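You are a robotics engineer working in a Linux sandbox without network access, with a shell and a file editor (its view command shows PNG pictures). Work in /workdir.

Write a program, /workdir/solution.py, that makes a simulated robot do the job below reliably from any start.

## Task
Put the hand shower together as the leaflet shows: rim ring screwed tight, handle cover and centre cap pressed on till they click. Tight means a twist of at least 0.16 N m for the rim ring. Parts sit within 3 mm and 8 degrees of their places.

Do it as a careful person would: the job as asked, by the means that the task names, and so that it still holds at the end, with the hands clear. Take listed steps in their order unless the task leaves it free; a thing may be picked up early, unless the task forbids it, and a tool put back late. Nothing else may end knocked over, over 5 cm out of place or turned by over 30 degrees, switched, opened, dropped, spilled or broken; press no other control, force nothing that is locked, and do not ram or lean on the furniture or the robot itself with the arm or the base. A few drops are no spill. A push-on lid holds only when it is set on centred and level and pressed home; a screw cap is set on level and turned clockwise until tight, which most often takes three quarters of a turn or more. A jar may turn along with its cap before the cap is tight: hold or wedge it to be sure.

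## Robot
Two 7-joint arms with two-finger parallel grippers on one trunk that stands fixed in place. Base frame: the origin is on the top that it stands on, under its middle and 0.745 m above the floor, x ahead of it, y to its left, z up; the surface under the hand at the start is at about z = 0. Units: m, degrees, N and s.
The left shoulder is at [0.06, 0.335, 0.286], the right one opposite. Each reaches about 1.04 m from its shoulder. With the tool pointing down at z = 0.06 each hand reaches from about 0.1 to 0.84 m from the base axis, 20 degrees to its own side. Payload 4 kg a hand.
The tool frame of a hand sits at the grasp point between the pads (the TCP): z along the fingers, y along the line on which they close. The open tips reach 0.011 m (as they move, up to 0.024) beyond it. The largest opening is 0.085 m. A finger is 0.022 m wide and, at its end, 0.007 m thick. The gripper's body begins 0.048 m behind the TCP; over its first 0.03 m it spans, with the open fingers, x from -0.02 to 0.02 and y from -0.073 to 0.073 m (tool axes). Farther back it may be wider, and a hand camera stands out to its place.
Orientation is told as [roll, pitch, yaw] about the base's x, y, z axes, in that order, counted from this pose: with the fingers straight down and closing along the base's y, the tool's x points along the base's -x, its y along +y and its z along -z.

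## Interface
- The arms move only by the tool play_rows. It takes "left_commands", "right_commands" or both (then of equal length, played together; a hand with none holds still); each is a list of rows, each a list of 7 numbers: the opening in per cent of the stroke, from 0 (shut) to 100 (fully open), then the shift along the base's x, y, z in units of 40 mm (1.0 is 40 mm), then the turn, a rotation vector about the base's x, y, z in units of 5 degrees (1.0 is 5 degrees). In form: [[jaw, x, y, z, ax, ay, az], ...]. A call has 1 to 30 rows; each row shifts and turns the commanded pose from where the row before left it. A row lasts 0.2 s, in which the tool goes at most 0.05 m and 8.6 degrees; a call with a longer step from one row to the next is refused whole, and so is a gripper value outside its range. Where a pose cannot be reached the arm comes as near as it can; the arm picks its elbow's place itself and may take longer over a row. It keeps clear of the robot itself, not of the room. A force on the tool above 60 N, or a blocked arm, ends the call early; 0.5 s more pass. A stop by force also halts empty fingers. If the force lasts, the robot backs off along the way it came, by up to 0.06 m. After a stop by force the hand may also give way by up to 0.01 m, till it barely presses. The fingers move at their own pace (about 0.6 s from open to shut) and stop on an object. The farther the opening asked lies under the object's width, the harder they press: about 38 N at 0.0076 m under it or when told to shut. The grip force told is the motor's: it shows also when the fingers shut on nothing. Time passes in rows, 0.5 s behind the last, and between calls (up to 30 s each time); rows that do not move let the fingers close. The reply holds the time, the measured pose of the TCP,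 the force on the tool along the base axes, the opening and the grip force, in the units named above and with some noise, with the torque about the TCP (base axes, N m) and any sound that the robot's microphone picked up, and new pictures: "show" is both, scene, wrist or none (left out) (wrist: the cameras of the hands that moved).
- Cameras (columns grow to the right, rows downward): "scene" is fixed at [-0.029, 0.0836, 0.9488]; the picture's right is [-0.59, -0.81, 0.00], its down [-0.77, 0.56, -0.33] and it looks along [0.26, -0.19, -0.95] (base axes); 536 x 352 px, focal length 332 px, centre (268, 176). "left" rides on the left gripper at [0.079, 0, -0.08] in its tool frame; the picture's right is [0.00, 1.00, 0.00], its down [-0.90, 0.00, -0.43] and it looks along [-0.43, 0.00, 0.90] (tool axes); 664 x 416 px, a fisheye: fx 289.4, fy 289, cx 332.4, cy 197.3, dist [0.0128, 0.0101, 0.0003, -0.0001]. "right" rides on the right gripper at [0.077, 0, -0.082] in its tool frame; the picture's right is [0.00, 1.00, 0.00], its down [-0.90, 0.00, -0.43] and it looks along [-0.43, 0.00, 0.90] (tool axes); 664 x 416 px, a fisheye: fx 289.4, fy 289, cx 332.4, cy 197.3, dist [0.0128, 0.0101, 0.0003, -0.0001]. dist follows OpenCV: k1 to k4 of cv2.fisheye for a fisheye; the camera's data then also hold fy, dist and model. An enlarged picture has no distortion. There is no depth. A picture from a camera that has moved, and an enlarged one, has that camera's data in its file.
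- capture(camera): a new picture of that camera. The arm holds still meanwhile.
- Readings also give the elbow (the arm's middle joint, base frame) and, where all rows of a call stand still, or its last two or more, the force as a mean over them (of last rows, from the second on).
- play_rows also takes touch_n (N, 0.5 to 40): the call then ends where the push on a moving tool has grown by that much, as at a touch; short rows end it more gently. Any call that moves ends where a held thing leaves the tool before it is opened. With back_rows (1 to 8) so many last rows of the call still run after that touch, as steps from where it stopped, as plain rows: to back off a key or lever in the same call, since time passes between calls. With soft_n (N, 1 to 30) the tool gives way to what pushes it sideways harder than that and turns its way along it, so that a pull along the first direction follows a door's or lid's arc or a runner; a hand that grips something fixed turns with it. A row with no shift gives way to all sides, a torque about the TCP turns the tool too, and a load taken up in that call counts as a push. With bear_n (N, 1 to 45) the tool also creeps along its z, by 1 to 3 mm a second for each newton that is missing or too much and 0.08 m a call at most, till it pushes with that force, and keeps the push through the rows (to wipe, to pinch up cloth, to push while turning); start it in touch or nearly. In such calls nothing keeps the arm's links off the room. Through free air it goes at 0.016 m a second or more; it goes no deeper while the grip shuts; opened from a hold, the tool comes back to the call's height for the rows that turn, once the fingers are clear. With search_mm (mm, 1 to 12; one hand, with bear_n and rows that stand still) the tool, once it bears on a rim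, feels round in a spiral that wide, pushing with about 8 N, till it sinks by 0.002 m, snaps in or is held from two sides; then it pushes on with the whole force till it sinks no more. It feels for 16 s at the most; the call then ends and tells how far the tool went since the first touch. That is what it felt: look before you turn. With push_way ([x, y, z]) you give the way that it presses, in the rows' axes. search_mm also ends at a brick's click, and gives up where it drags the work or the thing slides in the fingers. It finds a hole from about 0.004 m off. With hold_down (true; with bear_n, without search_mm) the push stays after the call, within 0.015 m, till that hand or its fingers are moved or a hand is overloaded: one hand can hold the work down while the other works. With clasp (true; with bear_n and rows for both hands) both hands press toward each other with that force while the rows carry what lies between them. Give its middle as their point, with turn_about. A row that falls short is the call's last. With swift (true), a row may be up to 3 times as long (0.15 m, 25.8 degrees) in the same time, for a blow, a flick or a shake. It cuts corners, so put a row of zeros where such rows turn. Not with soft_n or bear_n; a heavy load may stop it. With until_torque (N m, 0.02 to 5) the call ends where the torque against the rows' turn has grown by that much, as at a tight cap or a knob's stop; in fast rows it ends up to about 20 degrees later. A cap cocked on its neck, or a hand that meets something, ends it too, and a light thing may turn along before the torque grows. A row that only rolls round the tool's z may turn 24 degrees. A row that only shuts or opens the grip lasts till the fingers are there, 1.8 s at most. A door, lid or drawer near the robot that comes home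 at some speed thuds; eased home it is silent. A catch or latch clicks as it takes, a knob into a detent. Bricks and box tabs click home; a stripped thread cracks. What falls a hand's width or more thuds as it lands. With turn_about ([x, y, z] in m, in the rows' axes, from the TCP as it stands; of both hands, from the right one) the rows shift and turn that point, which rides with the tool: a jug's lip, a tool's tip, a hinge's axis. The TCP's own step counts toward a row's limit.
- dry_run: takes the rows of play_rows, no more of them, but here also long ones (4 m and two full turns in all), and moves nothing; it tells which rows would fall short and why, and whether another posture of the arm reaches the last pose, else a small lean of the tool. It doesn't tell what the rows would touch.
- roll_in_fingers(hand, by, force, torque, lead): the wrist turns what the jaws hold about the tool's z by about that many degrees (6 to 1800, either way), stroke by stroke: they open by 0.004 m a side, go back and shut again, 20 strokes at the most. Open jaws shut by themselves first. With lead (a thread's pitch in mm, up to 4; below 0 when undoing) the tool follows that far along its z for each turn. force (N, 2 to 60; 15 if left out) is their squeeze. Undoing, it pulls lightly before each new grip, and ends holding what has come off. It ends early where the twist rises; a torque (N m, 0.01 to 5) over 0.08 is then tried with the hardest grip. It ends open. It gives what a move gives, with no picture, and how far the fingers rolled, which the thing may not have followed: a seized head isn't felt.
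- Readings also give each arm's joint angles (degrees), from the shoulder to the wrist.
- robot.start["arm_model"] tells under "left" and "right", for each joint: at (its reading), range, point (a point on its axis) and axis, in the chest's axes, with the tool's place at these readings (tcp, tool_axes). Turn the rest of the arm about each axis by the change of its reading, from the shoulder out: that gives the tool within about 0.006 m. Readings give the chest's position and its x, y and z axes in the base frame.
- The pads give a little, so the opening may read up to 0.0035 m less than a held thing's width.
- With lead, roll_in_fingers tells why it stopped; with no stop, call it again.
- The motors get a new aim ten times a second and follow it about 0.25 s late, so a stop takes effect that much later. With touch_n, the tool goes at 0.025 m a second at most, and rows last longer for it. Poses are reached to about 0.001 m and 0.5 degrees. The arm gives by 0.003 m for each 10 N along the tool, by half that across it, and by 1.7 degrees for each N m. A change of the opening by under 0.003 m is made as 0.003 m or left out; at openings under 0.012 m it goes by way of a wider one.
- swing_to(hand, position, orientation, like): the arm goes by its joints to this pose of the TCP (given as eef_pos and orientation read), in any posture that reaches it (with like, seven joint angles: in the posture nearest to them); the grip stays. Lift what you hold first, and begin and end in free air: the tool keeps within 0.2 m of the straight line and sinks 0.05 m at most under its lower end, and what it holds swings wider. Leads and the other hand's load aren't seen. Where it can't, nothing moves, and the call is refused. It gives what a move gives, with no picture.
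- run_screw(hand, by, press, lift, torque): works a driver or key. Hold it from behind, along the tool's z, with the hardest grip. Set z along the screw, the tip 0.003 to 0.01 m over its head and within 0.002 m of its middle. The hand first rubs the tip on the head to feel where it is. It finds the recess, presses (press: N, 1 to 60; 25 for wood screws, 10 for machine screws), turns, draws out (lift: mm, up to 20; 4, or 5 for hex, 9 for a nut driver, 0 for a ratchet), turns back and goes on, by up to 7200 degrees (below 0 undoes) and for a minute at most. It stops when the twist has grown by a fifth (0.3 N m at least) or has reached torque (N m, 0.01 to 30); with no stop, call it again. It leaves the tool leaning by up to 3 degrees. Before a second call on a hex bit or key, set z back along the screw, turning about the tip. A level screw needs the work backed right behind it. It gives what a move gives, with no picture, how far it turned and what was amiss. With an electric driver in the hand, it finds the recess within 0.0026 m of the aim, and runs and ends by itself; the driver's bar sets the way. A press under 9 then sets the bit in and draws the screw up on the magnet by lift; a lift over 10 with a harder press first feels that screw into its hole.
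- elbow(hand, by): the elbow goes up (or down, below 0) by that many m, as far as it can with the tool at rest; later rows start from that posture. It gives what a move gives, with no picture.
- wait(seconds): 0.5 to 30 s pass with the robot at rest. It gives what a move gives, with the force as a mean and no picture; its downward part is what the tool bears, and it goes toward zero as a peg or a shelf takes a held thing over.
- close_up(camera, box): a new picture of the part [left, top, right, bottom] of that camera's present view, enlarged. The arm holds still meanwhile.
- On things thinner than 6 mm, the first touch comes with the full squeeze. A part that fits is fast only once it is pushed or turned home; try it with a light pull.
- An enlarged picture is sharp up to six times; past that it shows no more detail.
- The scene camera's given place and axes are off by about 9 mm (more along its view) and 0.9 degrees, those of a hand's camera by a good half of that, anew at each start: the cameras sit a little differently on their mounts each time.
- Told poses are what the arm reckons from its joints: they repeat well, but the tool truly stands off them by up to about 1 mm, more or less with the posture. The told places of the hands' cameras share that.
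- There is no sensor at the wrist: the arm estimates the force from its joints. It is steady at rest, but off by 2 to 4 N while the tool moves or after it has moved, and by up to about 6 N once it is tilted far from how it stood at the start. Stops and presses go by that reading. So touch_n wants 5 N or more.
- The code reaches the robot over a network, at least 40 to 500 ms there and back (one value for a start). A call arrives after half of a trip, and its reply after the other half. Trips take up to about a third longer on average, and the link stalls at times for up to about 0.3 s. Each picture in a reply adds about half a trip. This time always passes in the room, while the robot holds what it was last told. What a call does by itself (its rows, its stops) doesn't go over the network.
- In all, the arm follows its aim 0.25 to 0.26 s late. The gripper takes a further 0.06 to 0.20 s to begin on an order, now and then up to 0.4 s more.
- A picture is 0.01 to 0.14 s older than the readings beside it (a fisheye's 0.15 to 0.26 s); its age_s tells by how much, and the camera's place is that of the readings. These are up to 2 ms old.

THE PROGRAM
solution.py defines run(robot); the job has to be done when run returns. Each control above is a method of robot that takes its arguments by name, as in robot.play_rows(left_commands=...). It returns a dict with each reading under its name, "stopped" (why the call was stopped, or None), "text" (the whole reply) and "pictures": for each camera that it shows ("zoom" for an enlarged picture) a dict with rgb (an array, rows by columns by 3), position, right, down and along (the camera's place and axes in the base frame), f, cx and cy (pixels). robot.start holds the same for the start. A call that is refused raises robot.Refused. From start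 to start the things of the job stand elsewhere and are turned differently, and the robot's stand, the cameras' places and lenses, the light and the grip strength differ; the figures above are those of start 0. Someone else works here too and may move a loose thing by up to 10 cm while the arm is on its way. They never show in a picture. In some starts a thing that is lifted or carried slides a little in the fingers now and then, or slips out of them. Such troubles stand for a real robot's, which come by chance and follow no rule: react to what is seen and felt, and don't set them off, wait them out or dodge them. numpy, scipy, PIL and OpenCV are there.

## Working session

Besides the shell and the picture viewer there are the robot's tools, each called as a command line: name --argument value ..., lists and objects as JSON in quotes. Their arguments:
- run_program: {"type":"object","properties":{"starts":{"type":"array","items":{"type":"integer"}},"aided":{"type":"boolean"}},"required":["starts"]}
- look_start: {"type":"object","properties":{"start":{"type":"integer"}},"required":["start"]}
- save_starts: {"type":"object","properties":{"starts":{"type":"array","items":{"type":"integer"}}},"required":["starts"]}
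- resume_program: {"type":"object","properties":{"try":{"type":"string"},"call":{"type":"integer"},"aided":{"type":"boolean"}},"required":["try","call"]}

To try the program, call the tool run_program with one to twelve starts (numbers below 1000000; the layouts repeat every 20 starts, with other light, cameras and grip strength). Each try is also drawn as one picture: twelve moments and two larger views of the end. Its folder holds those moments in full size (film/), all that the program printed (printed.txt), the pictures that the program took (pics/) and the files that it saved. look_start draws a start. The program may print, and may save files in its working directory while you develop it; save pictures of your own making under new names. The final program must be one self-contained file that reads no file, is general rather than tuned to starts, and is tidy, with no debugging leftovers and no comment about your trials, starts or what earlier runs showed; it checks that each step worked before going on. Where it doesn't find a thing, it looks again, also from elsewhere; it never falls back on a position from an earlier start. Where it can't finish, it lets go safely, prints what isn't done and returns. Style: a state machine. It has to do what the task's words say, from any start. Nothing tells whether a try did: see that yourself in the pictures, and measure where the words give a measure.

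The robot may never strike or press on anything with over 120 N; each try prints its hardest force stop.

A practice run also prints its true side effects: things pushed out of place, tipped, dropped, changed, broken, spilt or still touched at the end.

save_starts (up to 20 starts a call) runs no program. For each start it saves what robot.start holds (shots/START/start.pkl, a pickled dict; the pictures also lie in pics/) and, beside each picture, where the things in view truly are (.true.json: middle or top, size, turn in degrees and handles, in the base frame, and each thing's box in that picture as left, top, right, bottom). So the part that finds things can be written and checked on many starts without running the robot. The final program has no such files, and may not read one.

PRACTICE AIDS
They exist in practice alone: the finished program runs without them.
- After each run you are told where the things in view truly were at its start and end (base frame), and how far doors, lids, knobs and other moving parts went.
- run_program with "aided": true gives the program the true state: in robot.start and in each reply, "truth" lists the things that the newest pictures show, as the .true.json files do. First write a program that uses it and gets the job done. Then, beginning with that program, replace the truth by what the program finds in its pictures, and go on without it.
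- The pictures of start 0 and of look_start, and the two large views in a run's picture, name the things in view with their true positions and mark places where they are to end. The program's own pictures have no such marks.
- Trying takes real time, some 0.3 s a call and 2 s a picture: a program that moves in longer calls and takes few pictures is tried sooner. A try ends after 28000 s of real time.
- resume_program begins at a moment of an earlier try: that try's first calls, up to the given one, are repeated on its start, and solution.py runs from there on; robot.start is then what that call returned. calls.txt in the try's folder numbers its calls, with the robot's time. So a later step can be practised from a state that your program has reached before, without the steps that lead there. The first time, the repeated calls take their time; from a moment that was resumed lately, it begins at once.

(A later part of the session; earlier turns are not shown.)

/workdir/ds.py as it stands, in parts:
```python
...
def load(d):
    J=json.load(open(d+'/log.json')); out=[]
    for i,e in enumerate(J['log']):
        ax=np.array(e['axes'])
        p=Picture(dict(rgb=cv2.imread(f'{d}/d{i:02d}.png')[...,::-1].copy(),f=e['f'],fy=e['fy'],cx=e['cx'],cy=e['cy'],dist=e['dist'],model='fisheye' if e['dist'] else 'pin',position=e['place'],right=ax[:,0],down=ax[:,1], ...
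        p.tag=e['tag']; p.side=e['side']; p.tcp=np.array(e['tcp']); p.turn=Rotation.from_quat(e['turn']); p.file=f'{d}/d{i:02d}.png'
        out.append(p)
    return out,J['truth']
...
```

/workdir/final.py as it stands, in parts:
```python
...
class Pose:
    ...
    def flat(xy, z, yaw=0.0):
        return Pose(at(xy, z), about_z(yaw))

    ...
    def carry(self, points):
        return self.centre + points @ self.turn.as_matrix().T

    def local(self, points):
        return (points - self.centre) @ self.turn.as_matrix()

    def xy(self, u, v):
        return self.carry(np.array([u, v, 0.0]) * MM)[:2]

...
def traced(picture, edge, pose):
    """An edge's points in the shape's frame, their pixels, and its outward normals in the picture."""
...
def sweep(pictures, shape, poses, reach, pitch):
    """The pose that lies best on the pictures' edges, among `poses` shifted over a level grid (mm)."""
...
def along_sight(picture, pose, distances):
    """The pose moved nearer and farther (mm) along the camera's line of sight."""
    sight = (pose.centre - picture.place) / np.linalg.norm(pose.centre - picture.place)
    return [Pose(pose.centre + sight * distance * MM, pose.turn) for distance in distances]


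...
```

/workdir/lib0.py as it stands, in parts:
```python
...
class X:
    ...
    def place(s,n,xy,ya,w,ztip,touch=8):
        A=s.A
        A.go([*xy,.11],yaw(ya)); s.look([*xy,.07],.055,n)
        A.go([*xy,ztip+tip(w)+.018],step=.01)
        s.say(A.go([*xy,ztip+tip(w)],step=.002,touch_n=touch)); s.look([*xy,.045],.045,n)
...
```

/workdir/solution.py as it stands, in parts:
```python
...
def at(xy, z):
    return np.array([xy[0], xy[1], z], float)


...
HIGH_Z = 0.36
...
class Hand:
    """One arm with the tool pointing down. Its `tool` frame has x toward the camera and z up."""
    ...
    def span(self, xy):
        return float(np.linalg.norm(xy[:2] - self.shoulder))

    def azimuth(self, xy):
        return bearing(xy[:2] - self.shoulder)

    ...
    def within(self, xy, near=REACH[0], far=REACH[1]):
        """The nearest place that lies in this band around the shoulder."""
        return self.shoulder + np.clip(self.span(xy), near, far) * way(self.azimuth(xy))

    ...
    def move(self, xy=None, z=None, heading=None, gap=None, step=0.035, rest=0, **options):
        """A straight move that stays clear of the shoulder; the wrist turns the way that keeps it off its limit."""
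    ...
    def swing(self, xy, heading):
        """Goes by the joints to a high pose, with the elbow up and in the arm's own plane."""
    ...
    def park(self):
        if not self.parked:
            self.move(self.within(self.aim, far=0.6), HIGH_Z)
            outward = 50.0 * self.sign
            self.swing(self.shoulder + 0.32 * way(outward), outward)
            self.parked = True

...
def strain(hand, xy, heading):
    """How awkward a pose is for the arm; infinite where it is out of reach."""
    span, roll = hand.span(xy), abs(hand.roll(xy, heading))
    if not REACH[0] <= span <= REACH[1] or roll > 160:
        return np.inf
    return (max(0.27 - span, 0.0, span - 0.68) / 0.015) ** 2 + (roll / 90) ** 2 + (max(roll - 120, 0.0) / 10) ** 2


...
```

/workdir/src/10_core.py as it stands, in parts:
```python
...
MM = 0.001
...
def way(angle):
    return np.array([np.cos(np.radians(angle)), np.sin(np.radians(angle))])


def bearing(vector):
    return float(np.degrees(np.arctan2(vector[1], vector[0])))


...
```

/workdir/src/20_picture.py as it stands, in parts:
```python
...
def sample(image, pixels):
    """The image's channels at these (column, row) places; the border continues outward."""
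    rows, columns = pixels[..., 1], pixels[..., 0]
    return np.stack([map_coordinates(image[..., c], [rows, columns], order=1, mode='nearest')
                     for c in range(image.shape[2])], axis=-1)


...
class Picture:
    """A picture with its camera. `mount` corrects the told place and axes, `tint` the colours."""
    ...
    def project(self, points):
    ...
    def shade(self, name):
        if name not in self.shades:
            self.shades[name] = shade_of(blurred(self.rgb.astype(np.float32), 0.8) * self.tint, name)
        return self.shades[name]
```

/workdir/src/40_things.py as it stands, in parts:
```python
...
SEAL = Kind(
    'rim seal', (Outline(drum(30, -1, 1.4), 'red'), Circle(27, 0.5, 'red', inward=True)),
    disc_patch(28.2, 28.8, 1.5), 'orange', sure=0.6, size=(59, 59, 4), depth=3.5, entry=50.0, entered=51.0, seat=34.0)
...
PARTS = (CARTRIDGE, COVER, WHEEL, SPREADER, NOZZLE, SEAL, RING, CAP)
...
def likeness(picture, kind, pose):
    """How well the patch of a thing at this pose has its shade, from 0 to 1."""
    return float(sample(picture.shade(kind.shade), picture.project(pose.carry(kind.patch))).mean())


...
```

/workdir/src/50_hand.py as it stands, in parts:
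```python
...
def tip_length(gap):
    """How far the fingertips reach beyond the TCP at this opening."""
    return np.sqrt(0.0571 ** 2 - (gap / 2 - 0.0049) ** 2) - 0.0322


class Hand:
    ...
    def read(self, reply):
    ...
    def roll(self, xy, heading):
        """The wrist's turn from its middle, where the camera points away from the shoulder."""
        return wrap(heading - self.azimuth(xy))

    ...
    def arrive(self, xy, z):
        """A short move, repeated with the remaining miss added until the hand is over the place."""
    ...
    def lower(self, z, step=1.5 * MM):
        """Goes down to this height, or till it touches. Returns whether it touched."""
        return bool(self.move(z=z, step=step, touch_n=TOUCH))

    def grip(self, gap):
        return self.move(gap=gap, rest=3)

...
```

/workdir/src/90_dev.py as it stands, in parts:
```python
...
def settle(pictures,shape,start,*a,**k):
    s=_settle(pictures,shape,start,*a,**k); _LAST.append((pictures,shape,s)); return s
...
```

```bash
cd /workdir
mkdir -p exp && cat > exp.sh <<'E'
#!/bin/sh
cd /workdir
cat src/[1-6]0_*.py exp/base.py exp/$1.py > solution.py && python3 -m py_compile solution.py
E
chmod +x exp.sh
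cat > exp/base.py <<'E'

T={}
class R_:
    def __init__(s,r): s._r=r; s.start=r.start; s.Refused=r.Refused; s.last=r.start
    def __getattr__(s,n):
        f=getattr(s._r,n)
        def g(**k):
            r=f(**k)
            if 'left_eef_pos' in r: s.last=r
            for t in r.get('truth') or []: T[t['name']]=t
            return r
        return g
def mm(v,d=1): return np.round(np.asarray(v)*1000,d).tolist()
def st(h,tag,name='rim seal',ref=(0,0)):
    t=T[name]; r=h.robot.last
    print(f"  {tag}: p={mm(h.place-at(ref,0))} tips={h.tips*1000:.1f} gap={h.gap*1000:.1f} ff={r[h.side+'_finger_force']} F={r[h.side+'_contact_force']} | {mm(np.array(t['centre'])-at(ref,0),0)} tilt {t['tilt']}",'LEFT' if 'left the tool' in r['text'] else ('STOP' if r['stopped'] else ''))
def setup(robot,name='rim seal'):
    robot=R_(robot)
    for t in robot.start.get('truth') or []: T[t['name']]=t
    hands=[Hand(robot,'left'),Hand(robot,'right')]
    for h in hands: h.move(h.within(h.aim,far=.6),HIGH_Z)
    if name not in T:
        hands[1].park(); hands[0].swing(np.array([.3,-.05]),20.); robot.capture(camera='left')
    P=np.array(T[name]['centre'])
    h=min(hands,key=lambda h: strain(h,P,h.azimuth(P))+abs(h.span(P)-.45)*5)
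    next(o for o in hands if o is not h).park()
    h.swing(h.within(P,far=.6),h.azimuth(P)); h.move(P[:2],.105,h.azimuth(P),rest=2); robot.capture(camera=h.side)
    return robot,h
E
python3 - <<'E'
import pickle,glob
s=pickle.load(open('shots/1/start.pkl','rb'))
import json
for f in glob.glob('shots/1/pics/*true.json'):
    for t in json.load(open(f)) if isinstance(json.load(open(f)),list) else json.load(open(f)).get('things',[]):
        print(f[-22:],{k:v for k,v in t.items() if k in('name','centre','size','yaw','tilt')})
E
ls runs/027_start21/film runs/016_start1/pics
```

```text
cs/000_scene.true.json {'name': 'bead cartridge', 'centre': [0.524, -0.223, 0.02], 'size': [0.079, 0.017, 0.017], 'yaw': -129.0, 'tilt': 11}
cs/000_scene.true.json {'name': 'swirl wheel', 'centre': [0.21, 0.067, 0.016], 'size': [0.045, 0.045, 0.008], 'yaw': 165.0, 'tilt': 0}
cs/000_scene.true.json {'name': 'spreader plate', 'centre': [0.289, -0.238, 0.016], 'size': [0.045, 0.045, 0.008], 'yaw': 139.0, 'tilt': 0}
cs/000_scene.true.json {'name': 'nozzle plate', 'centre': [0.323, 0.013, 0.018], 'size': [0.045, 0.045, 0.012], 'yaw': -60.0, 'tilt': 0}
cs/000_scene.true.json {'name': 'rim seal', 'centre': [0.177, -0.014, 0.022], 'size': [0.059, 0.059, 0.004], 'yaw': -45.0, 'tilt': 0}
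cs/000_scene.true.json {'name': 'handle cover', 'centre': [0.552, -0.299, 0.019], 'size': [0.081, 0.026, 0.014], 'yaw': -141.0, 'tilt': 0}
cs/000_scene.true.json {'name': 'rim ring', 'centre': [0.374, -0.303, 0.019], 'size': [0.059, 0.059, 0.013], 'yaw': 79.0, 'tilt': 0}
cs/000_scene.true.json {'name': 'centre cap', 'centre': [0.491, -0.166, 0.018], 'size': [0.018, 0.018, 0.012], 'yaw': 2.0, 'tilt': 0}
cs/000_scene.true.json {'name': 'hand shower leaflet', 'centre': [0.53, 0.044, 0.133], 'size': [0.42, 0.193, 0.265], 'yaw': -47.0, 'tilt': 0}
cs/000_scene.true.json {'name': 'shower body', 'centre': [0.376, -0.178, 0.033], 'size': [0.193, 0.059, 0.042], 'yaw': -45.0, 'tilt': 0}
cs/000_scene.true.json {'name': 'hand shower board', 'centre': [0.368, -0.142, 0.015], 'size': [0.58, 0.25, 0.029], 'yaw': -45.0, 'tilt': 0}
cs/000_right.true.json {'name': 'bead cartridge', 'centre': [0.524, -0.223, 0.02], 'size': [0.079, 0.017, 0.017], 'yaw': -129.0, 'tilt': 11}
cs/000_right.true.json {'name': 'swirl wheel', 'centre': [0.21, 0.067, 0.016], 'size': [0.045, 0.045, 0.008], 'yaw': 165.0, 'tilt': 0}
cs/000_right.true.json {'name': 'spreader plate', 'centre': [0.289, -0.238, 0.016], 'size': [0.045, 0.045, 0.008], 'yaw': 139.0, 'tilt': 0}
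cs/000_right.true.json {'name': 'nozzle plate', 'centre': [0.323, 0.013, 0.018], 'size': [0.045, 0.045, 0.012], 'yaw': -60.0, 'tilt': 0}
cs/000_right.true.json {'name': 'rim seal', 'centre': [0.177, -0.014, 0.022], 'size': [0.059, 0.059, 0.004], 'yaw': -45.0, 'tilt': 0}
cs/000_right.true.json {'name': 'handle cover', 'centre': [0.552, -0.299, 0.019], 'size': [0.081, 0.026, 0.014], 'yaw': -141.0, 'tilt': 0}
cs/000_right.true.json {'name': 'rim ring', 'centre': [0.374, -0.303, 0.019], 'size': [0.059, 0.059, 0.013], 'yaw': 79.0, 'tilt': 0}
cs/000_right.true.json {'name': 'centre cap', 'centre': [0.491, -0.166, 0.018], 'size': [0.018, 0.018, 0.012], 'yaw': 2.0, 'tilt': 0}
cs/000_right.true.json {'name': 'hand shower leaflet', 'centre': [0.53, 0.044, 0.133], 'size': [0.42, 0.193, 0.265], 'yaw': -47.0, 'tilt': 0}
cs/000_right.true.json {'name': 'shower body', 'centre': [0.376, -0.178, 0.033], 'size': [0.193, 0.059, 0.042], 'yaw': -45.0, 'tilt': 0}
cs/000_right.true.json {'name': 'hand shower board', 'centre': [0.368, -0.142, 0.015], 'size': [0.58, 0.25, 0.029], 'yaw': -45.0, 'tilt': 0}
ics/000_left.true.json {'name': 'bead cartridge', 'centre': [0.524, -0.223, 0.02], 'size': [0.079, 0.017, 0.017], 'yaw': -129.0, 'tilt': 11}
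ics/000_left.true.json {'name': 'swirl wheel', 'centre': [0.21, 0.067, 0.016], 'size': [0.045, 0.045, 0.008], 'yaw': 165.0, 'tilt': 0}
ics/000_left.true.json {'name': 'spreader plate', 'centre': [0.289, -0.238, 0.016], 'size': [0.045, 0.045, 0.008], 'yaw': 139.0, 'tilt': 0}
ics/000_left.true.json {'name': 'nozzle plate', 'centre': [0.323, 0.013, 0.018], 'size': [0.045, 0.045, 0.012], 'yaw': -60.0, 'tilt': 0}
ics/000_left.true.json {'name': 'rim seal', 'centre': [0.177, -0.014, 0.022], 'size': [0.059, 0.059, 0.004], 'yaw': -45.0, 'tilt': 0}
ics/000_left.true.json {'name': 'handle cover', 'centre': [0.552, -0.299, 0.019], 'size': [0.081, 0.026, 0.014], 'yaw': -141.0, 'tilt': 0}
ics/000_left.true.json {'name': 'rim ring', 'centre': [0.374, -0.303, 0.019], 'size': [0.059, 0.059, 0.013], 'yaw': 79.0, 'tilt': 0}
ics/000_left.true.json {'name': 'centre cap', 'centre': [0.491, -0.166, 0.018], 'size': [0.018, 0.018, 0.012], 'yaw': 2.0, 'tilt': 0}
ics/000_left.true.json {'name': 'hand shower leaflet', 'centre': [0.53, 0.044, 0.133], 'size': [0.42, 0.193, 0.265], 'yaw': -47.0, 'tilt': 0}
ics/000_left.true.json {'name': 'shower body', 'centre': [0.376, -0.178, 0.033], 'size': [0.193, 0.059, 0.042], 'yaw': -45.0, 'tilt': 0}
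ics/000_left.true.json {'name': 'hand shower board', 'centre': [0.368, -0.142, 0.015], 'size': [0.58, 0.25, 0.029], 'yaw': -45.0, 'tilt': 0}
runs/016_start1/pics:
123_scene.json
123_scene.png
129_left.json
129_left.png
130_zoom.json
130_zoom.png
132_left.json
132_left.png
133_zoom.json
133_zoom.png
135_left.json
135_left.png
136_zoom.json
136_zoom.png
140_left.json
140_left.png
141_zoom.json
141_zoom.png
143_left.json
143_left.png
144_zoom.json
144_zoom.png
146_left.json
146_left.png
147_zoom.json
147_zoom.png
149_left.json
149_left.png
150_zoom.json
150_zoom.png
152_left.json
152_left.png
153_zoom.json
153_zoom.png
156_left.json
156_left.png
157_zoom.json
157_zoom.png
159_left.json
159_left.png
160_zoom.json
160_zoom.png
162_left.json
162_left.png
163_zoom.json
163_zoom.png
165_left.json
165_left.png
166_zoom.json
166_zoom.png

runs/027_start21/film:
00_0s.png
01_38s.png
02_70s.png
03_115s.png
04_148s.png
05_186s.png
06_234s.png
07_290s.png
08_362s.png
09_499s.png
10_618s.png
11_752s.png
```

View /workdir/runs/027_start21/o040_approach_rims.jpg

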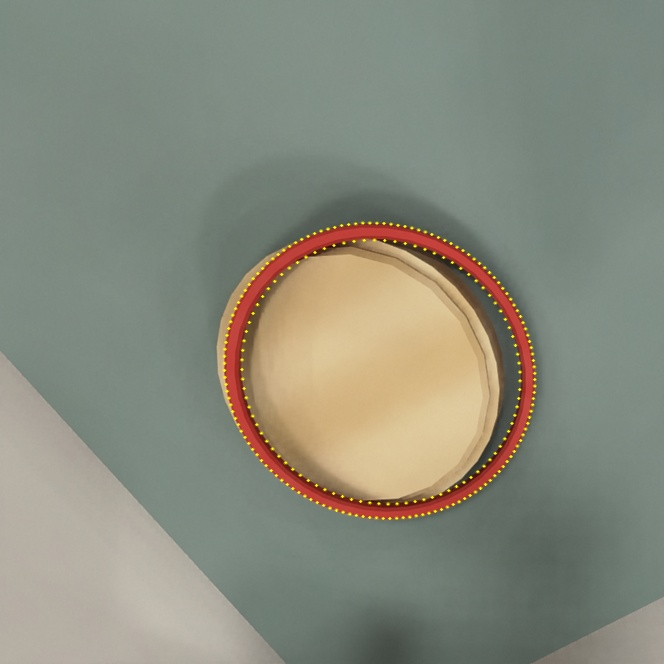

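```bash
cd /workdir && cat >> exp/base.py <<'E'
def seal(): return np.array(T['rim seal']['centre']),T['rim seal']['tilt']
def best_hd(h,xy,hd): return min((hd,hd+180),key=lambda a:abs(h.roll(xy,a)))
def wall_pinch(h,xy,hd,floor):
    h.move(z=.075); h.move(xy,.075,hd,gap=.016); h.arrive(xy,floor+.012+tip_length(.016))
    h.lower(floor-.003+tip_length(.016),.002); h.grip(0.)
    ok=h.gap>.002
    h.move(z=h.aim[2]+.03,step=.01,rest=1); return ok and h.gap>.002
def reset(h,S):
    "seal back on the stand"
    for k in range(5):
        c,tilt=seal(); off=c[:2]-S
        if np.linalg.norm(off)<.002 and tilt<3 and c[2]<.023: return True
        if c[2]<.016 and tilt<3:
            hd=h.azimuth(c); side=np.sign(way(hd+90)@off)
            if not wall_pinch(h,c[:2]+side*.0271*way(hd+90),hd,.012): print('  flat pinch failed'); continue
            c,tilt=seal(); xy=h.place[:2]+S-c[:2]; h.move(xy); h.arrive(xy,.06); h.lower(.04); h.grip(.014); h.move(z=.08,rest=1); continue
        low=bearing(off); xy=c[:2]-.0271*np.cos(np.radians(tilt))*way(low)
        ok=wall_pinch(h,xy,best_hd(h,xy,low+90),.022); st(h,f'high pinch {ok}',ref=S)
        if ok:
            c,tilt=seal(); spot=S+SPOT[0]; h.move(h.place[:2]+spot-c[:2]); h.move(z=.055); h.lower(.03,.002); h.grip(.016); h.move(z=.075,rest=1); st(h,'aside',ref=spot)
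    return False
SPOT=[None]
def find_spot(S):
    b=T['hand shower board']; B=Pose.flat(b['centre'][:2],0,b['yaw'])
    if way(b['yaw']+90)@B.centre[:2]<0: B=Pose.flat(B.centre,0,b['yaw']+180)
    obs=[(np.array(t['centre'][:2]),max(t['size'][:2])/2) for n,t in T.items() if n not in('hand shower board','hand shower leaflet')]
    c=[B.xy(u,v) for u in range(-250,-60,10) for v in range(-85,86,10)]
    SPOT[0]=max(c,key=lambda p:min(.065,min(np.linalg.norm(p-o)-r for o,r in obs))-.01*np.linalg.norm(p-S))-S
def put_down(h,S):
    c,tilt=seal(); spot=S+SPOT[0]; h.move(h.place[:2]+spot-c[:2]); h.move(z=.055); h.lower(.03,.002); h.grip(.068); h.move(z=.075,rest=1)
E
cat > exp/e1.py <<'E'
def run(robot):
    robot,h=setup(robot); S=seal()[0][:2]; find_spot(S)
    for tips,lift,rows,swift in ((20.6,27,1,False),(17,27,1,False),(20.6,60,1,True),(18.5,60,1,True),(20.6,12,6,False),(15,60,1,True)):
        print('tips',tips,'lift',lift,rows,swift)
        h.move(z=.075); h.move(S,.075,h.azimuth(S),gap=.068); h.arrive(S,.052); h.move(z=tips*MM+tip_length(.0587),step=.004,rest=1); h.grip(0.); st(h,'shut',ref=S)
        h.move(z=h.aim[2]+lift*MM,step=lift*MM/rows+1e-6,rest=2,**({'swift':True} if swift else {})); st(h,'lift',ref=S)
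        h.move(z=.08,rest=1)
        if h.gap>.02 and seal()[0][2]>.04: print('  HELD'); put_down(h,S)
        else: st(h,'lost',ref=S)
        if not reset(h,S): print('no reset'); break
E
./exp.sh e1
```

```text
(no output)
```

run_program --starts '[21,24]' --aided true

```text
start 21: the program ran to its end; ended at 246 s after 149 calls; force stops 0; side effects: none; picture: runs/028_start21/film.png
truly, at the start (base frame, m): bead cartridge middle [0.524, -0.223, 0.02], turned -129.0 degrees; swirl wheel middle [0.21, 0.067, 0.016], turned 165.0 degrees; spreader plate middle [0.289, -0.238, 0.016], turned 139.0 degrees; nozzle plate middle [0.323, 0.013, 0.018], turned -60.0 degrees; rim seal middle [0.177, -0.014, 0.022], turned -45.0 degrees; handle cover middle [0.552, -0.299, 0.019], turned -141.0 degrees; rim ring middle [0.374, -0.303, 0.019], turned 79.0 degrees; centre cap middle [0.491, -0.166, 0.018], turned 2.0 degrees; hand shower leaflet middle [0.53, 0.044, 0.133], turned -47.0 degrees; shower body middle [0.376, -0.178, 0.033], turned -45.0 degrees; hand shower board middle [0.368, -0.142, 0.015], turned -45.0 degrees
truly, at the end (base frame, m): bead cartridge middle [0.524, -0.223, 0.021], turned -129.0 degrees; swirl wheel middle [0.211, 0.068, 0.016], turned 165.0 degrees; spreader plate middle [0.289, -0.238, 0.016], turned 139.0 degrees; nozzle plate middle [0.324, 0.013, 0.018], turned -60.0 degrees; rim seal middle [0.188, -0.049, 0.02], turned -10.0 degrees; handle cover middle [0.552, -0.299, 0.019], turned -141.0 degrees; rim ring middle [0.374, -0.303, 0.019], turned 79.0 degrees; centre cap middle [0.492, -0.166, 0.018], turned 2.0 degrees; hand shower board middle [0.368, -0.141, 0.015], turned -45.0 degrees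; shower body middle [0.377, -0.178, 0.033], turned -45.0 degrees; hand shower leaflet middle [0.53, 0.044, 0.133], turned -47.0 degrees
tips 20.6 lift 27 1 False
  shut: p=[0.2, 0.0, 39.4] tips=20.2 gap=59.6 ff=40.8 F=[0.1, 1.2, 0.7] | [0.0, 0.0, 22.0] tilt 0 
  lift: p=[-0.3, 0.0, 66.8] tips=41.9 gap=6.8 ff=1.2 F=[0.8, 0.2, -0.3] | [-2.0, 1.0, 22.0] tilt 6 LEFT
  lost: p=[-0.5, -0.1, 80.0] tips=55.3 gap=0.0 ff=32.4 F=[0.3, 1.0, -1.4] | [-2.0, 1.0, 22.0] tilt 5 
  high pinch True: p=[21.5, -10.7, 77.0] tips=52.2 gap=4.0 ff=36.9 F=[0.4, 1.0, 0.0] | [-3.0, 2.0, 52.0] tilt 5 
  aside: p=[23.7, -12.2, 75.1] tips=50.3 gap=16.0 ff=0.1 F=[0.3, -0.3, 0.8] | [0.0, 0.0, 14.0] tilt 0 
  high pinch False: p=[-27.3, 0.6, 60.6] tips=35.9 gap=0.0 ff=32.9 F=[0.6, 0.8, -1.7] | [1.0, 0.0, 22.0] tilt 0 LEFT
tips 17 lift 27 1 False
  shut: p=[0.6, 0.7, 36.1] tips=16.9 gap=59.6 ff=40.5 F=[0.0, -0.1, 0.9] | [1.0, 1.0, 22.0] tilt 1 
  lift: p=[0.1, 1.1, 63.1] tips=38.4 gap=0.0 ff=32.8 F=[-0.1, -0.1, 0.6] | [0.0, 0.0, 23.0] tilt 1 LEFT
  lost: p=[-0.1, 1.1, 80.6] tips=55.9 gap=0.0 ff=32.8 F=[0.2, 0.6, -0.5] | [0.0, 0.0, 22.0] tilt 0 
tips 20.6 lift 60 1 True
  shut: p=[0.0, -0.3, 40.4] tips=21.2 gap=59.6 ff=40.3 F=[0.0, 0.5, 0.7] | [0.0, 0.0, 22.0] tilt 1 
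  lift: p=[-0.4, -1.0, 100.1] tips=75.3 gap=4.4 ff=2.9 F=[1.0, 0.7, 1.1] | [-5.0, -22.0, 28.0] tilt 30 LEFT
  lost: p=[-0.3, -0.7, 79.5] tips=54.8 gap=0.0 ff=29.8 F=[0.8, 1.1, -0.3] | [-12.0, -9.0, 21.0] tilt 14 
  high pinch True: p=[8.8, 6.8, 77.0] tips=52.2 gap=4.8 ff=37.6 F=[0.8, 1.7, -0.3] | [-13.0, -10.0, 53.0] tilt 10 
  aside: p=[21.6, 17.0, 75.1] tips=50.3 gap=16.0 ff=0.0 F=[0.2, 0.6, 0.4] | [0.0, 0.0, 14.0] tilt 0 
  flat pinch failed
  high pinch True: p=[20.6, 3.6, 77.3] tips=52.5 gap=4.8 ff=37.1 F=[-0.1, 0.4, 0.7] | [-6.0, -1.0, 55.0] tilt 6 
  aside: p=[26.7, 4.8, 75.0] tips=50.2 gap=16.0 ff=0.1 F=[0.8, 0.7, 1.0] | [-1.0, 0.0, 14.0] tilt 0 
no reset

start 24: the program crashed; ended at 22 s after 7 calls; force stops 0; side effects: none; picture: runs/028_start24/film.png
truly, at the start (base frame, m): bead cartridge middle [0.433, -0.344, 0.021], turned -52.0 degrees; swirl wheel middle [0.253, 0.153, 0.014], turned -97.0 degrees; spreader plate middle [0.27, -0.091, 0.016], turned 27.0 degrees; nozzle plate middle [0.299, 0.009, 0.018], turned -67.0 degrees; rim seal middle [0.177, -0.014, 0.022], turned -45.0 degrees; handle cover middle [0.57, -0.272, 0.019], turned 126.0 degrees; rim ring middle [0.33, -0.254, 0.019], turned 75.0 degrees; centre cap middle [0.395, -0.107, 0.018], turned 7.0 degrees; hand shower leaflet middle [0.55, 0.041, 0.133], turned -45.0 degrees; shower body middle [0.376, -0.178, 0.033], turned -45.0 degrees; hand shower board middle [0.368, -0.141, 0.015], turned -45.0 degrees; blue pyjama top middle [0.794, -0.28, 0.039], its own corners (two of the hem, then the upper outer ends) [[0.778, -0.468, 0.002], [0.981, -0.263, 0.002], [0.859, -0.246, 0.047], [0.758, -0.34, 0.047]], the middle of its top edge [0.866, -0.35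, 0.047], 43% lying open
truly, at the end (base frame, m): bead cartridge middle [0.433, -0.344, 0.021], turned -52.0 degrees; swirl wheel middle [0.253, 0.153, 0.014], turned -97.0 degrees; spreader plate middle [0.27, -0.091, 0.016], turned 27.0 degrees; nozzle plate middle [0.299, 0.009, 0.018], turned -67.0 degrees; rim seal middle [0.177, -0.014, 0.022], turned -45.0 degrees; handle cover middle [0.57, -0.272, 0.019], turned 126.0 degrees; rim ring middle [0.33, -0.254, 0.019], turned 75.0 degrees; centre cap middle [0.395, -0.107, 0.018], turned 7.0 degrees; hand shower board middle [0.368, -0.141, 0.015], turned -45.0 degrees; shower body middle [0.376, -0.178, 0.033], turned -45.0 degrees; hand shower leaflet middle [0.55, 0.041, 0.133], turned -45.0 degrees
Traceback (most recent call last):
  File "solution.py", line 830, in run
    robot,h=setup(robot); S=seal()[0][:2]; find_spot(S)
                                           ~~~~~~~~~^^^
  File "solution.py", line 824, in find_spot
    obs=[(np.array(t['centre'][:2]),max(t['size'][:2])/2) for n,t in T.items() if n not in('hand shower board','hand shower leaflet')]
                                        ~^^^^^^^^
KeyError: 'size'
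```

```bash
cd /workdir && sed -i "s/if n not in('hand shower board','hand shower leaflet')\]/if n not in('hand shower board','hand shower leaflet') and 'size' in t]/; s/for k in range(5):/for k in range(8):/; s/print('  flat pinch failed'); continue/st(h,'flat pinch failed',ref=S); continue/" exp/base.py
cat > exp/e2.py <<'E'
def outside(h,S,hd,tips=18.5):
    h.move(z=.075); h.move(S,.075,hd,gap=.068); h.arrive(S,.052); h.move(z=tips*MM+tip_length(.0587),step=.004,rest=1); h.grip(0.); st(h,'shut',ref=S)
def v_aligned(h,S,k):
    hd=best_hd(h,S,T['rim seal']['yaw']+k); outside(h,S,hd); h.move(z=h.aim[2]+.027,step=.03,rest=2)
def v_drag(h,S,d):
    hd=h.azimuth(S); out=way(hd+90); xy=S+.017*out
    h.move(z=.075); h.move(xy,.075,hd,gap=0.); h.arrive(xy,.057); h.lower(.043); st(h,'on top',ref=S)
    h.move(xy+d*MM*out,step=.002,rest=1); st(h,'dragged',ref=S)
def v_push(h,S,a):
    hd=h.azimuth(S); out=way(hd+90); xy=S+.0395*out
    h.move(z=.075); h.move(xy,.075,hd,gap=0.); h.arrive(xy,.057); h.move(z=.0185+tip_length(0),step=.004,rest=1)
    h.move(xy-.0035*out,step=.002,rest=1); st(h,'beside',ref=S)
    h.move(h.aim[:2]-a*MM*out,h.aim[2]+.005,step=.002,rest=1); st(h,'pushed',ref=S)
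def v_shift(h,S,a):
    hd=h.azimuth(S); outside(h,S,hd); h.move(S+.008*way(hd+a),h.aim[2]+.007,step=.004,rest=1); st(h,'shifted',ref=S)
def run(robot):
    robot,h=setup(robot); S=seal()[0][:2]; find_spot(S)
    for f,a in ((v_aligned,0),(v_drag,8),(v_push,3),(v_shift,0),(v_shift,90),(v_aligned,90)):
        print(f.__name__,a,'yaw',T['rim seal']['yaw']); f(h,S,a)
        h.move(z=.08,rest=1)
        if h.gap>.02 and seal()[0][2]>.04: st(h,'HELD',ref=S); put_down(h,S)
        else: st(h,'result',ref=S)
        if not reset(h,S): print('no reset'); break
E
./exp.sh e2
```

```text
(no output)
```

run_program --starts '[24]' --aided true

```text
start 24: the program ran to its end; ended at 212 s after 150 calls; force stops 0; side effects: none; picture: runs/029_start24/film.png
truly, at the start (base frame, m): bead cartridge middle [0.433, -0.344, 0.021], turned -52.0 degrees; swirl wheel middle [0.253, 0.153, 0.014], turned -97.0 degrees; spreader plate middle [0.27, -0.091, 0.016], turned 27.0 degrees; nozzle plate middle [0.299, 0.009, 0.018], turned -67.0 degrees; rim seal middle [0.177, -0.014, 0.022], turned -45.0 degrees; handle cover middle [0.57, -0.272, 0.019], turned 126.0 degrees; rim ring middle [0.33, -0.254, 0.019], turned 75.0 degrees; centre cap middle [0.395, -0.107, 0.018], turned 7.0 degrees; hand shower leaflet middle [0.55, 0.041, 0.133], turned -45.0 degrees; shower body middle [0.376, -0.178, 0.033], turned -45.0 degrees; hand shower board middle [0.368, -0.141, 0.015], turned -45.0 degrees; blue pyjama top middle [0.794, -0.28, 0.039], its own corners (two of the hem, then the upper outer ends) [[0.778, -0.468, 0.002], [0.981, -0.263, 0.002], [0.859, -0.246, 0.047], [0.758, -0.34, 0.047]], the middle of its top edge [0.866, -0.35, 0.047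], 43% lying open
truly, at the end (base frame, m): bead cartridge middle [0.434, -0.344, 0.021], turned -52.0 degrees; swirl wheel middle [0.252, 0.153, 0.014], turned -98.0 degrees; spreader plate middle [0.27, -0.091, 0.016], turned 27.0 degrees; nozzle plate middle [0.299, 0.009, 0.018], turned -67.0 degrees; rim seal middle [0.177, -0.014, 0.022], turned -45.0 degrees; handle cover middle [0.57, -0.272, 0.019], turned 126.0 degrees; rim ring middle [0.33, -0.254, 0.019], turned 75.0 degrees; centre cap middle [0.394, -0.108, 0.018], turned 7.0 degrees; hand shower board middle [0.368, -0.142, 0.015], turned -45.0 degrees; shower body middle [0.376, -0.179, 0.033], turned -45.0 degrees; hand shower leaflet middle [0.55, 0.041, 0.133], turned -45.0 degrees
v_aligned 0 yaw -45.0
  shut: p=[0.1, 0.8, 37.8] tips=18.4 gap=58.8 ff=32.6 F=[-0.1, -0.2, 0.9] | [0.0, 0.0, 22.0] tilt 0 
  result: p=[0.7, 0.7, 79.8] tips=55.1 gap=0.0 ff=26.4 F=[0.3, -0.8, -1.1] | [0.0, 0.0, 22.0] tilt 0 
v_drag 8 yaw -46.0
  on top: p=[16.2, 5.8, 46.7] tips=22.0 gap=0.0 ff=26.3 F=[0.9, -1.1, -0.2] | [0.0, 0.0, 22.0] tilt 0 STOP
  dragged: p=[23.4, 7.5, 47.9] tips=23.2 gap=0.0 ff=26.3 F=[-2.7, -0.8, 2.0] | [1.0, 0.0, 22.0] tilt 1 
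  result: p=[23.5, 8.0, 80.0] tips=55.3 gap=0.0 ff=26.9 F=[0.6, -1.6, -0.3] | [1.0, 0.0, 22.0] tilt 0 
v_push 3 yaw -45.0
  beside: p=[33.9, 10.9, 42.7] tips=18.0 gap=0.0 ff=26.7 F=[0.3, 0.9, -0.5] | [0.0, 0.0, 22.0] tilt 0 
  pushed: p=[30.8, 10.6, 48.0] tips=23.3 gap=0.0 ff=26.5 F=[1.0, 0.5, -0.4] | [-3.0, 0.0, 22.0] tilt 5 
  result: p=[30.9, 10.7, 80.0] tips=55.3 gap=0.0 ff=26.4 F=[0.7, -0.8, -1.1] | [-3.0, 0.0, 22.0] tilt 6 
  high pinch True: p=[24.4, 0.6, 77.1] tips=52.3 gap=4.8 ff=29.9 F=[-1.1, -0.4, -1.2] | [-3.0, 0.0, 53.0] tilt 8 
  aside: p=[28.1, 0.7, 75.3] tips=50.5 gap=16.0 ff=0.0 F=[-0.8, 0.0, -0.7] | [-0.0, 0.0, 14.0] tilt 0 
v_shift 0 yaw -48.0
  shut: p=[-0.5, -0.4, 37.9] tips=18.5 gap=58.8 ff=32.6 F=[0.3, -1.1, 0.7] | [-1.0, 0.0, 22.0] tilt 0 
  shifted: p=[3.2, -8.2, 46.5] tips=22.3 gap=27.2 ff=32.0 F=[0.0, -1.5, 1.2] | [2.0, -5.0, 25.0] tilt 0 
  HELD: p=[2.4, -7.5, 79.8] tips=55.6 gap=27.2 ff=32.4 F=[0.3, -1.3, -0.8] | [1.0, -5.0, 58.0] tilt 0 
v_shift 90 yaw -48.0
  shut: p=[0.1, 0.1, 38.1] tips=18.7 gap=58.8 ff=32.5 F=[1.6, -0.7, 0.9] | [0.0, 0.0, 22.0] tilt 0 
  shifted: p=[8.5, 2.4, 46.5] tips=22.3 gap=27.2 ff=32.5 F=[0.3, -0.1, -0.8] | [8.0, 2.0, 25.0] tilt 0 LEFT
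  HELD: p=[8.7, 2.0, 80.4] tips=56.2 gap=27.2 ff=32.5 F=[-0.7, -1.2, -0.5] | [8.0, 2.0, 59.0] tilt 1 
v_aligned 90 yaw -45.0
  shut: p=[-0.2, -2.0, 46.2] tips=22.0 gap=27.2 ff=31.3 F=[0.0, -0.2, 17.7] | [0.0, -2.0, 25.0] tilt 1 
  HELD: p=[-0.8, -0.5, 80.0] tips=55.8 gap=27.2 ff=32.0 F=[0.6, -0.8, -1.1] | [0.0, 0.0, 59.0] tilt 1
```

```bash
cd /workdir
cat mont.py; python3 - <<'E'
import cv2,glob,numpy as np
fs=sorted(glob.glob('runs/027_start2[14]/o*check*.jpg'))
ims=[cv2.resize(cv2.imread(f),(330,330)) for f in fs]
print(fs)
cv2.imwrite('v/a.png',np.vstack([np.hstack(ims[:5]),np.hstack(ims[5:10])]))
E
grep -h "fit check" runs/027_start24/log.txt
```

```text
import sys,cv2,numpy as np
def mont(files,out,cols=3,size=520,flip=True):
    ims=[]
    for f in files:
        i=cv2.imread(f) if isinstance(f,str) else f
        if flip: i=i[::-1,::-1]
        s=size/max(i.shape[:2]); i=cv2.resize(i,None,fx=s,fy=s,interpolation=cv2.INTER_AREA if s<1 else cv2.INTER_CUBIC)
        i=np.ascontiguousarray(i)
        if isinstance(f,str): cv2.putText(i,f.split('/')[-1][:-4],(4,14),0,0.45,(0,255,255),1)
        ims.append(i)
    h=max(i.shape[0] for i in ims); w=max(i.shape[1] for i in ims)
    ims=[cv2.copyMakeBorder(i,0,h-i.shape[0],0,w-i.shape[1],0) for i in ims]
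    while len(ims)%cols: ims.append(np.zeros_like(ims[0]))
    cv2.imwrite(out,np.vstack([np.hstack(ims[r:r+cols]) for r in range(0,len(ims),cols)]))
if __name__=='__main__':
    mont(sys.argv[4:],'/workdir/v/'+sys.argv[1]+'.png',int(sys.argv[2]),int(sys.argv[3]))
['runs/027_start21/o012_check_beadc.jpg', 'runs/027_start21/o016_check_handlec.jpg', 'runs/027_start21/o020_check_swirlw.jpg', 'runs/027_start21/o024_check_spreaderp.jpg', 'runs/027_start21/o028_check_nozzlep.jpg', 'runs/027_start24/o014_check_beadc.jpg', 'runs/027_start24/o018_check_handlec.jpg', 'runs/027_start24/o024_check_swirlw.jpg', 'runs/027_start24/o028_check_spreaderp.jpg', 'runs/027_start24/o032_check_nozzlep.jpg']
[71 144s]       fit check_beadc o014 c=[398.3, -199.4, 34.2] tilt=4.2 yaw=-44.3 sup=0.54
[108 195s]       fit check_handlec o018 c=[396.2, -198.2, 30.9] tilt=0.8 yaw=-44.8 sup=0.99
[150 257s]       fit check_swirlw o024 c=[327.0, -129.3, 23.9] tilt=1.6 yaw=-44.8 sup=0.63
[176 288s]       fit check_spreaderp o028 c=[327.0, -130.1, 33.3] tilt=4.3 yaw=-44.8 sup=0.58
[202 320s]       fit check_nozzlep o032 c=[329.5, -126.7, 59.0] tilt=1.9 yaw=-44.8 sup=0.79
```

View /workdir/v/a.png

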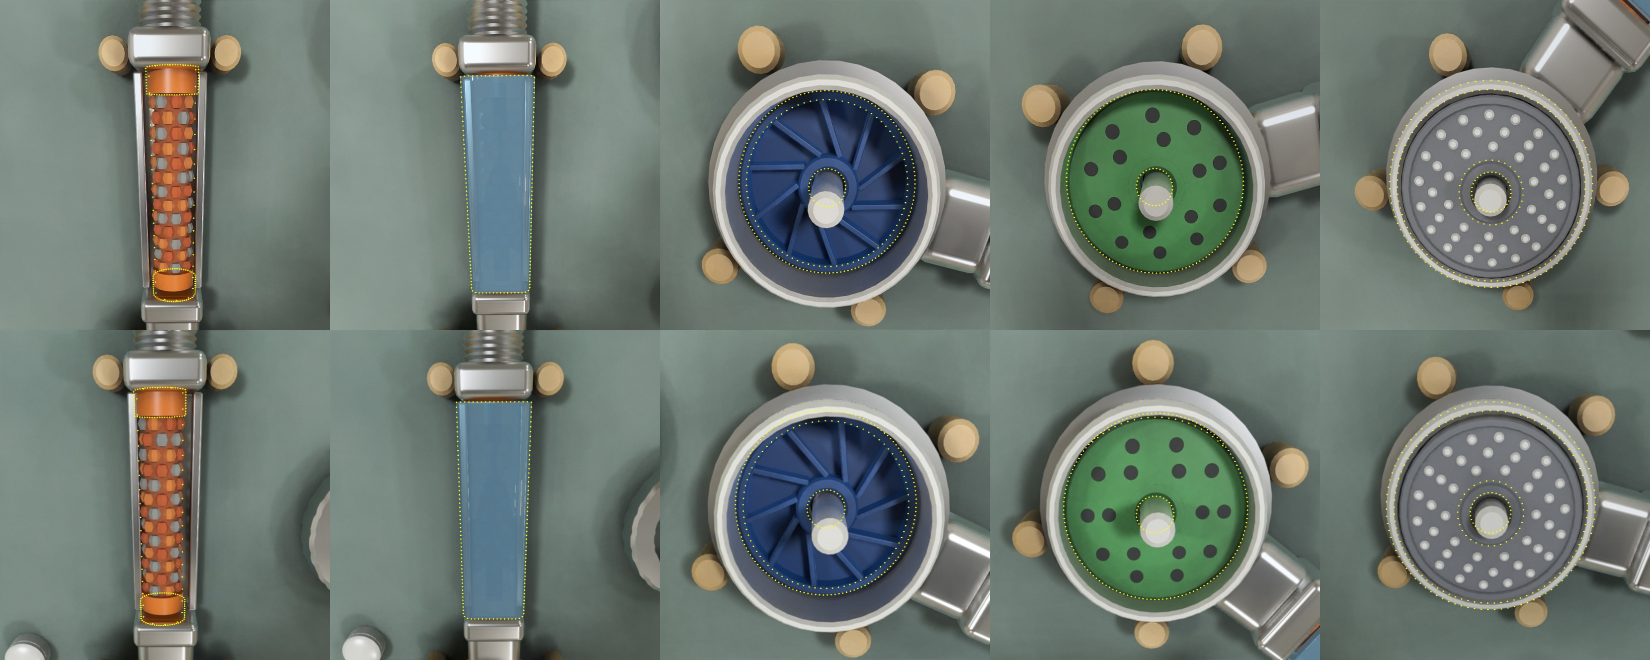

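```bash
cd /workdir && cat > op.py <<'E'
import pickle,glob,re as _re
exec(''.join(open(f).read() for f in sorted(glob.glob('/workdir/src/[1-6]0_*.py'))))
def load(f):
    d=pickle.load(open(f,'rb'))
    p=Picture(dict(rgb=cv2.imdecode(d['rgb'],1),f=d['f'],fy=d['fy'],cx=d['cx'],cy=d['cy'],dist=d['dist'],model='fisheye' if d['dist'] is not None else None,position=d['place'],right=d['axes'][:,0],down=d['axes'][:,1],along=d['axes'][:,2]),None,d['tint'])
    return p,d
def kind_of(f):
    tag=f.split('_')[-1][:-4]
    return next(k for k in PARTS if k.name.split()[0]+k.name.split()[1][0]==tag)
def mm(v,d=1): return np.round(np.asarray(v)*1000,d).tolist()
def draw(p,shape,pose,col=(0,255,255),im=None):
    im=np.ascontiguousarray(p.rgb[...,::-1].copy()) if im is None else im
    for e in shape:
        for q in traced(p,e,pose)[1]:
            if abs(q).max()<1e4: cv2.circle(im,(int(q[0]*8),int(q[1]*8)),7,col,-1,cv2.LINE_AA,3)
    return im
E
cat > t10.py <<'E'
from op import *
for f in sorted(glob.glob('runs/027_start2[14]/o*check*.pkl')):
    p,d=load(f); k=kind_of(f); t=d['truth'][k.name]
    seat=Pose.flat(np.array(t['centre'][:2]),k.seat*MM,d['truth']['shower body']['yaw'])
    out=[]
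    for pose in along_sight(p,seat,range(9,-16,-3)):
        r=sweep([p],k.shape,[pose],2.4,.3); s=settle([p],k.shape,r,(1,1,0,0,0,k.long),(.6,.5))
        out.append(f'{s.support:.2f}')
    print(f[5:16],k.name[:8],'dz -9..15:',' '.join(out),'like %.2f'%likeness(p,k,seat))
E
python3 t10.py
```

```text
027_start21 bead car dz -9..15: 0.18 0.41 0.46 0.43 0.43 0.50 0.46 0.46 0.40 like 0.78
027_start21 handle c dz -9..15: 0.49 0.49 0.66 0.99 0.49 0.47 0.47 0.45 0.34 like 1.00
027_start21 swirl wh dz -9..15: 0.30 0.33 0.39 0.65 0.54 0.45 0.39 0.38 0.31 like 0.94
027_start21 spreader dz -9..15: 0.34 0.37 0.37 0.72 0.49 0.49 0.40 0.60 0.42 like 0.81
027_start21 nozzle p dz -9..15: 0.52 0.60 0.60 0.92 0.67 0.61 0.76 0.63 0.76 like 1.00
027_start24 bead car dz -9..15: 0.33 0.30 0.42 0.45 0.41 0.39 0.41 0.42 0.36 like 0.79
027_start24 handle c dz -9..15: 0.49 0.49 0.49 0.99 0.85 0.48 0.46 0.47 0.34 like 1.00
027_start24 swirl wh dz -9..15: 0.32 0.34 0.39 0.56 0.55 0.52 0.46 0.38 0.29 like 0.92
027_start24 spreader dz -9..15: 0.36 0.48 0.53 0.65 0.56 0.53 0.35 0.27 0.23 like 0.84
027_start24 nozzle p dz -9..15: 0.54 0.59 0.59 0.88 0.58 0.65 0.63 0.63 0.76 like 1.00
```

```bash
cd /workdir && python3 mont.py a 4 480 runs/027_start2[14]/o*find_seat_beadc.jpg runs/027_start2[14]/o*find_seat_handlec.jpg; grep -h "find_seat_\(bead\|handle\)" runs/027_start2?/log.txt
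```

```text
[42 108s]       fit find_seat_beadc o010 c=[397.9, -199.4, 22.0] tilt=0.0 yaw=-44.9 sup=0.84
[68 152s]       fit find_seat_handlec o014 c=[398.0, -199.3, 22.0] tilt=0.0 yaw=-44.9 sup=0.97
[59 128s]       fit find_seat_beadc o012 c=[396.6, -200.0, 22.0] tilt=0.0 yaw=-44.8 sup=1.00
[85 162s]       fit find_seat_handlec o016 c=[396.5, -200.1, 22.0] tilt=0.0 yaw=-44.8 sup=0.94
```

View /workdir/v/a.png

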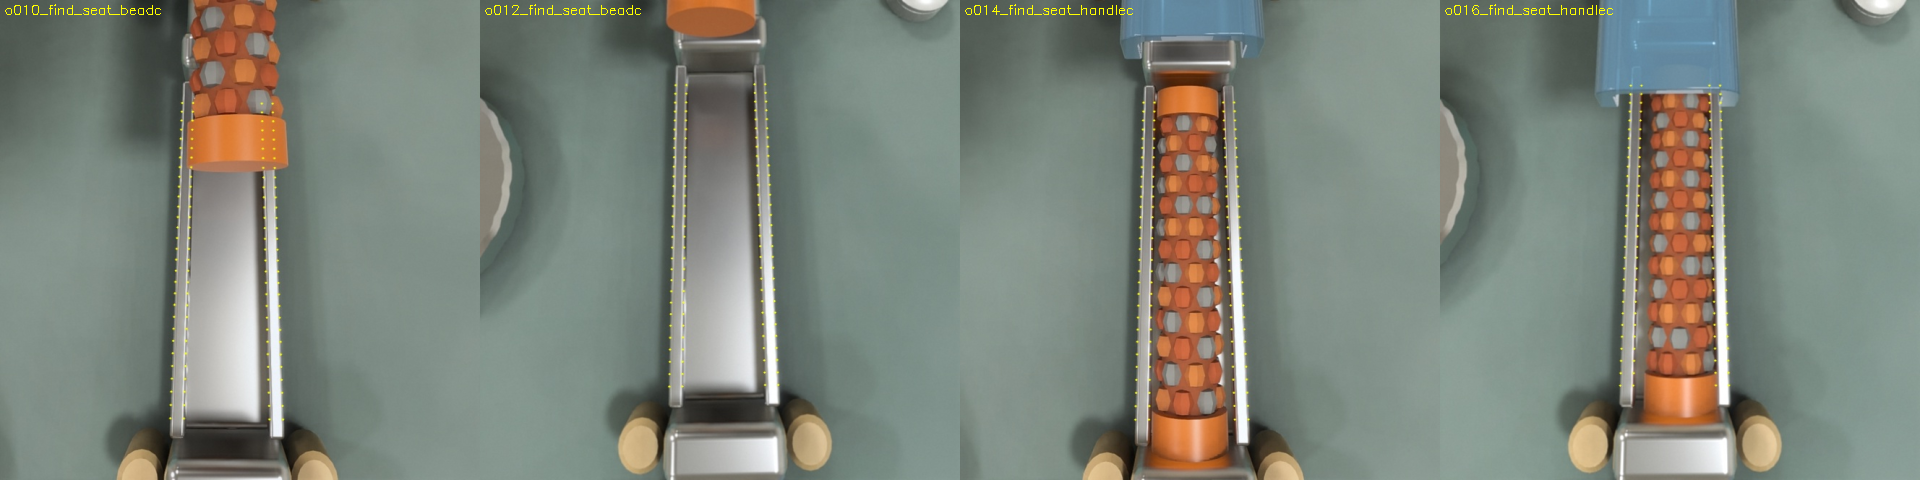

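```bash
cd /workdir && cat > t11.py <<'E'
from op import *
for f in sorted(glob.glob('runs/027_start2[14]/o*find_seat_[bh]*.pkl')):
    p,d=load(f); pose=Pose(d['centre'],Rotation.from_quat(d['quat']))
    out=[]
    for end in (-1,1):
        for side in (-1,1):
            u=np.arange(36,45,.1); pts=np.c_[end*u,0*u+side*11.35,0*u]*MM
            L=sample(p.shade('light'),p.project(pose.carry(pts)))[:,0]; g=np.gradient(L)*10
            i=g.argmin(); out.append(f'{end*u[i]:.1f}({g[i]:.2f})')
    print(f[5:],out,'cam u',mm(pose.local(p.place)),d['truth']['shower body']['centre'],mm(pose.centre))
E
python3 t11.py
```

```text
027_start21/o010_find_seat_beadc.pkl ['-42.3(-1.06)', '-40.6(-0.59)', '39.6(-1.62)', '39.2(-2.59)'] cam u [-0.0, -2.1, 161.1] [0.376, -0.178, 0.033] [397.9, -199.4, 22.0]
027_start21/o014_find_seat_handlec.pkl ['-41.0(-1.62)', '-44.4(-0.49)', '40.6(-0.97)', '40.3(-2.35)'] cam u [-0.4, -3.2, 160.0] [0.377, -0.179, 0.033] [398.0, -199.3, 22.0]
027_start24/o012_find_seat_beadc.pkl ['-41.9(-1.08)', '-41.6(-0.20)', '40.1(-2.05)', '39.7(-1.98)'] cam u [6.0, -0.1, 171.6] [0.376, -0.178, 0.033] [396.6, -200.0, 22.0]
027_start24/o016_find_seat_handlec.pkl ['-41.8(-0.13)', '-36.0(-0.02)', '40.2(-2.00)', '39.9(-1.99)'] cam u [6.3, 1.1, 170.0] [0.376, -0.178, 0.033] [396.5, -200.1, 22.0]
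```

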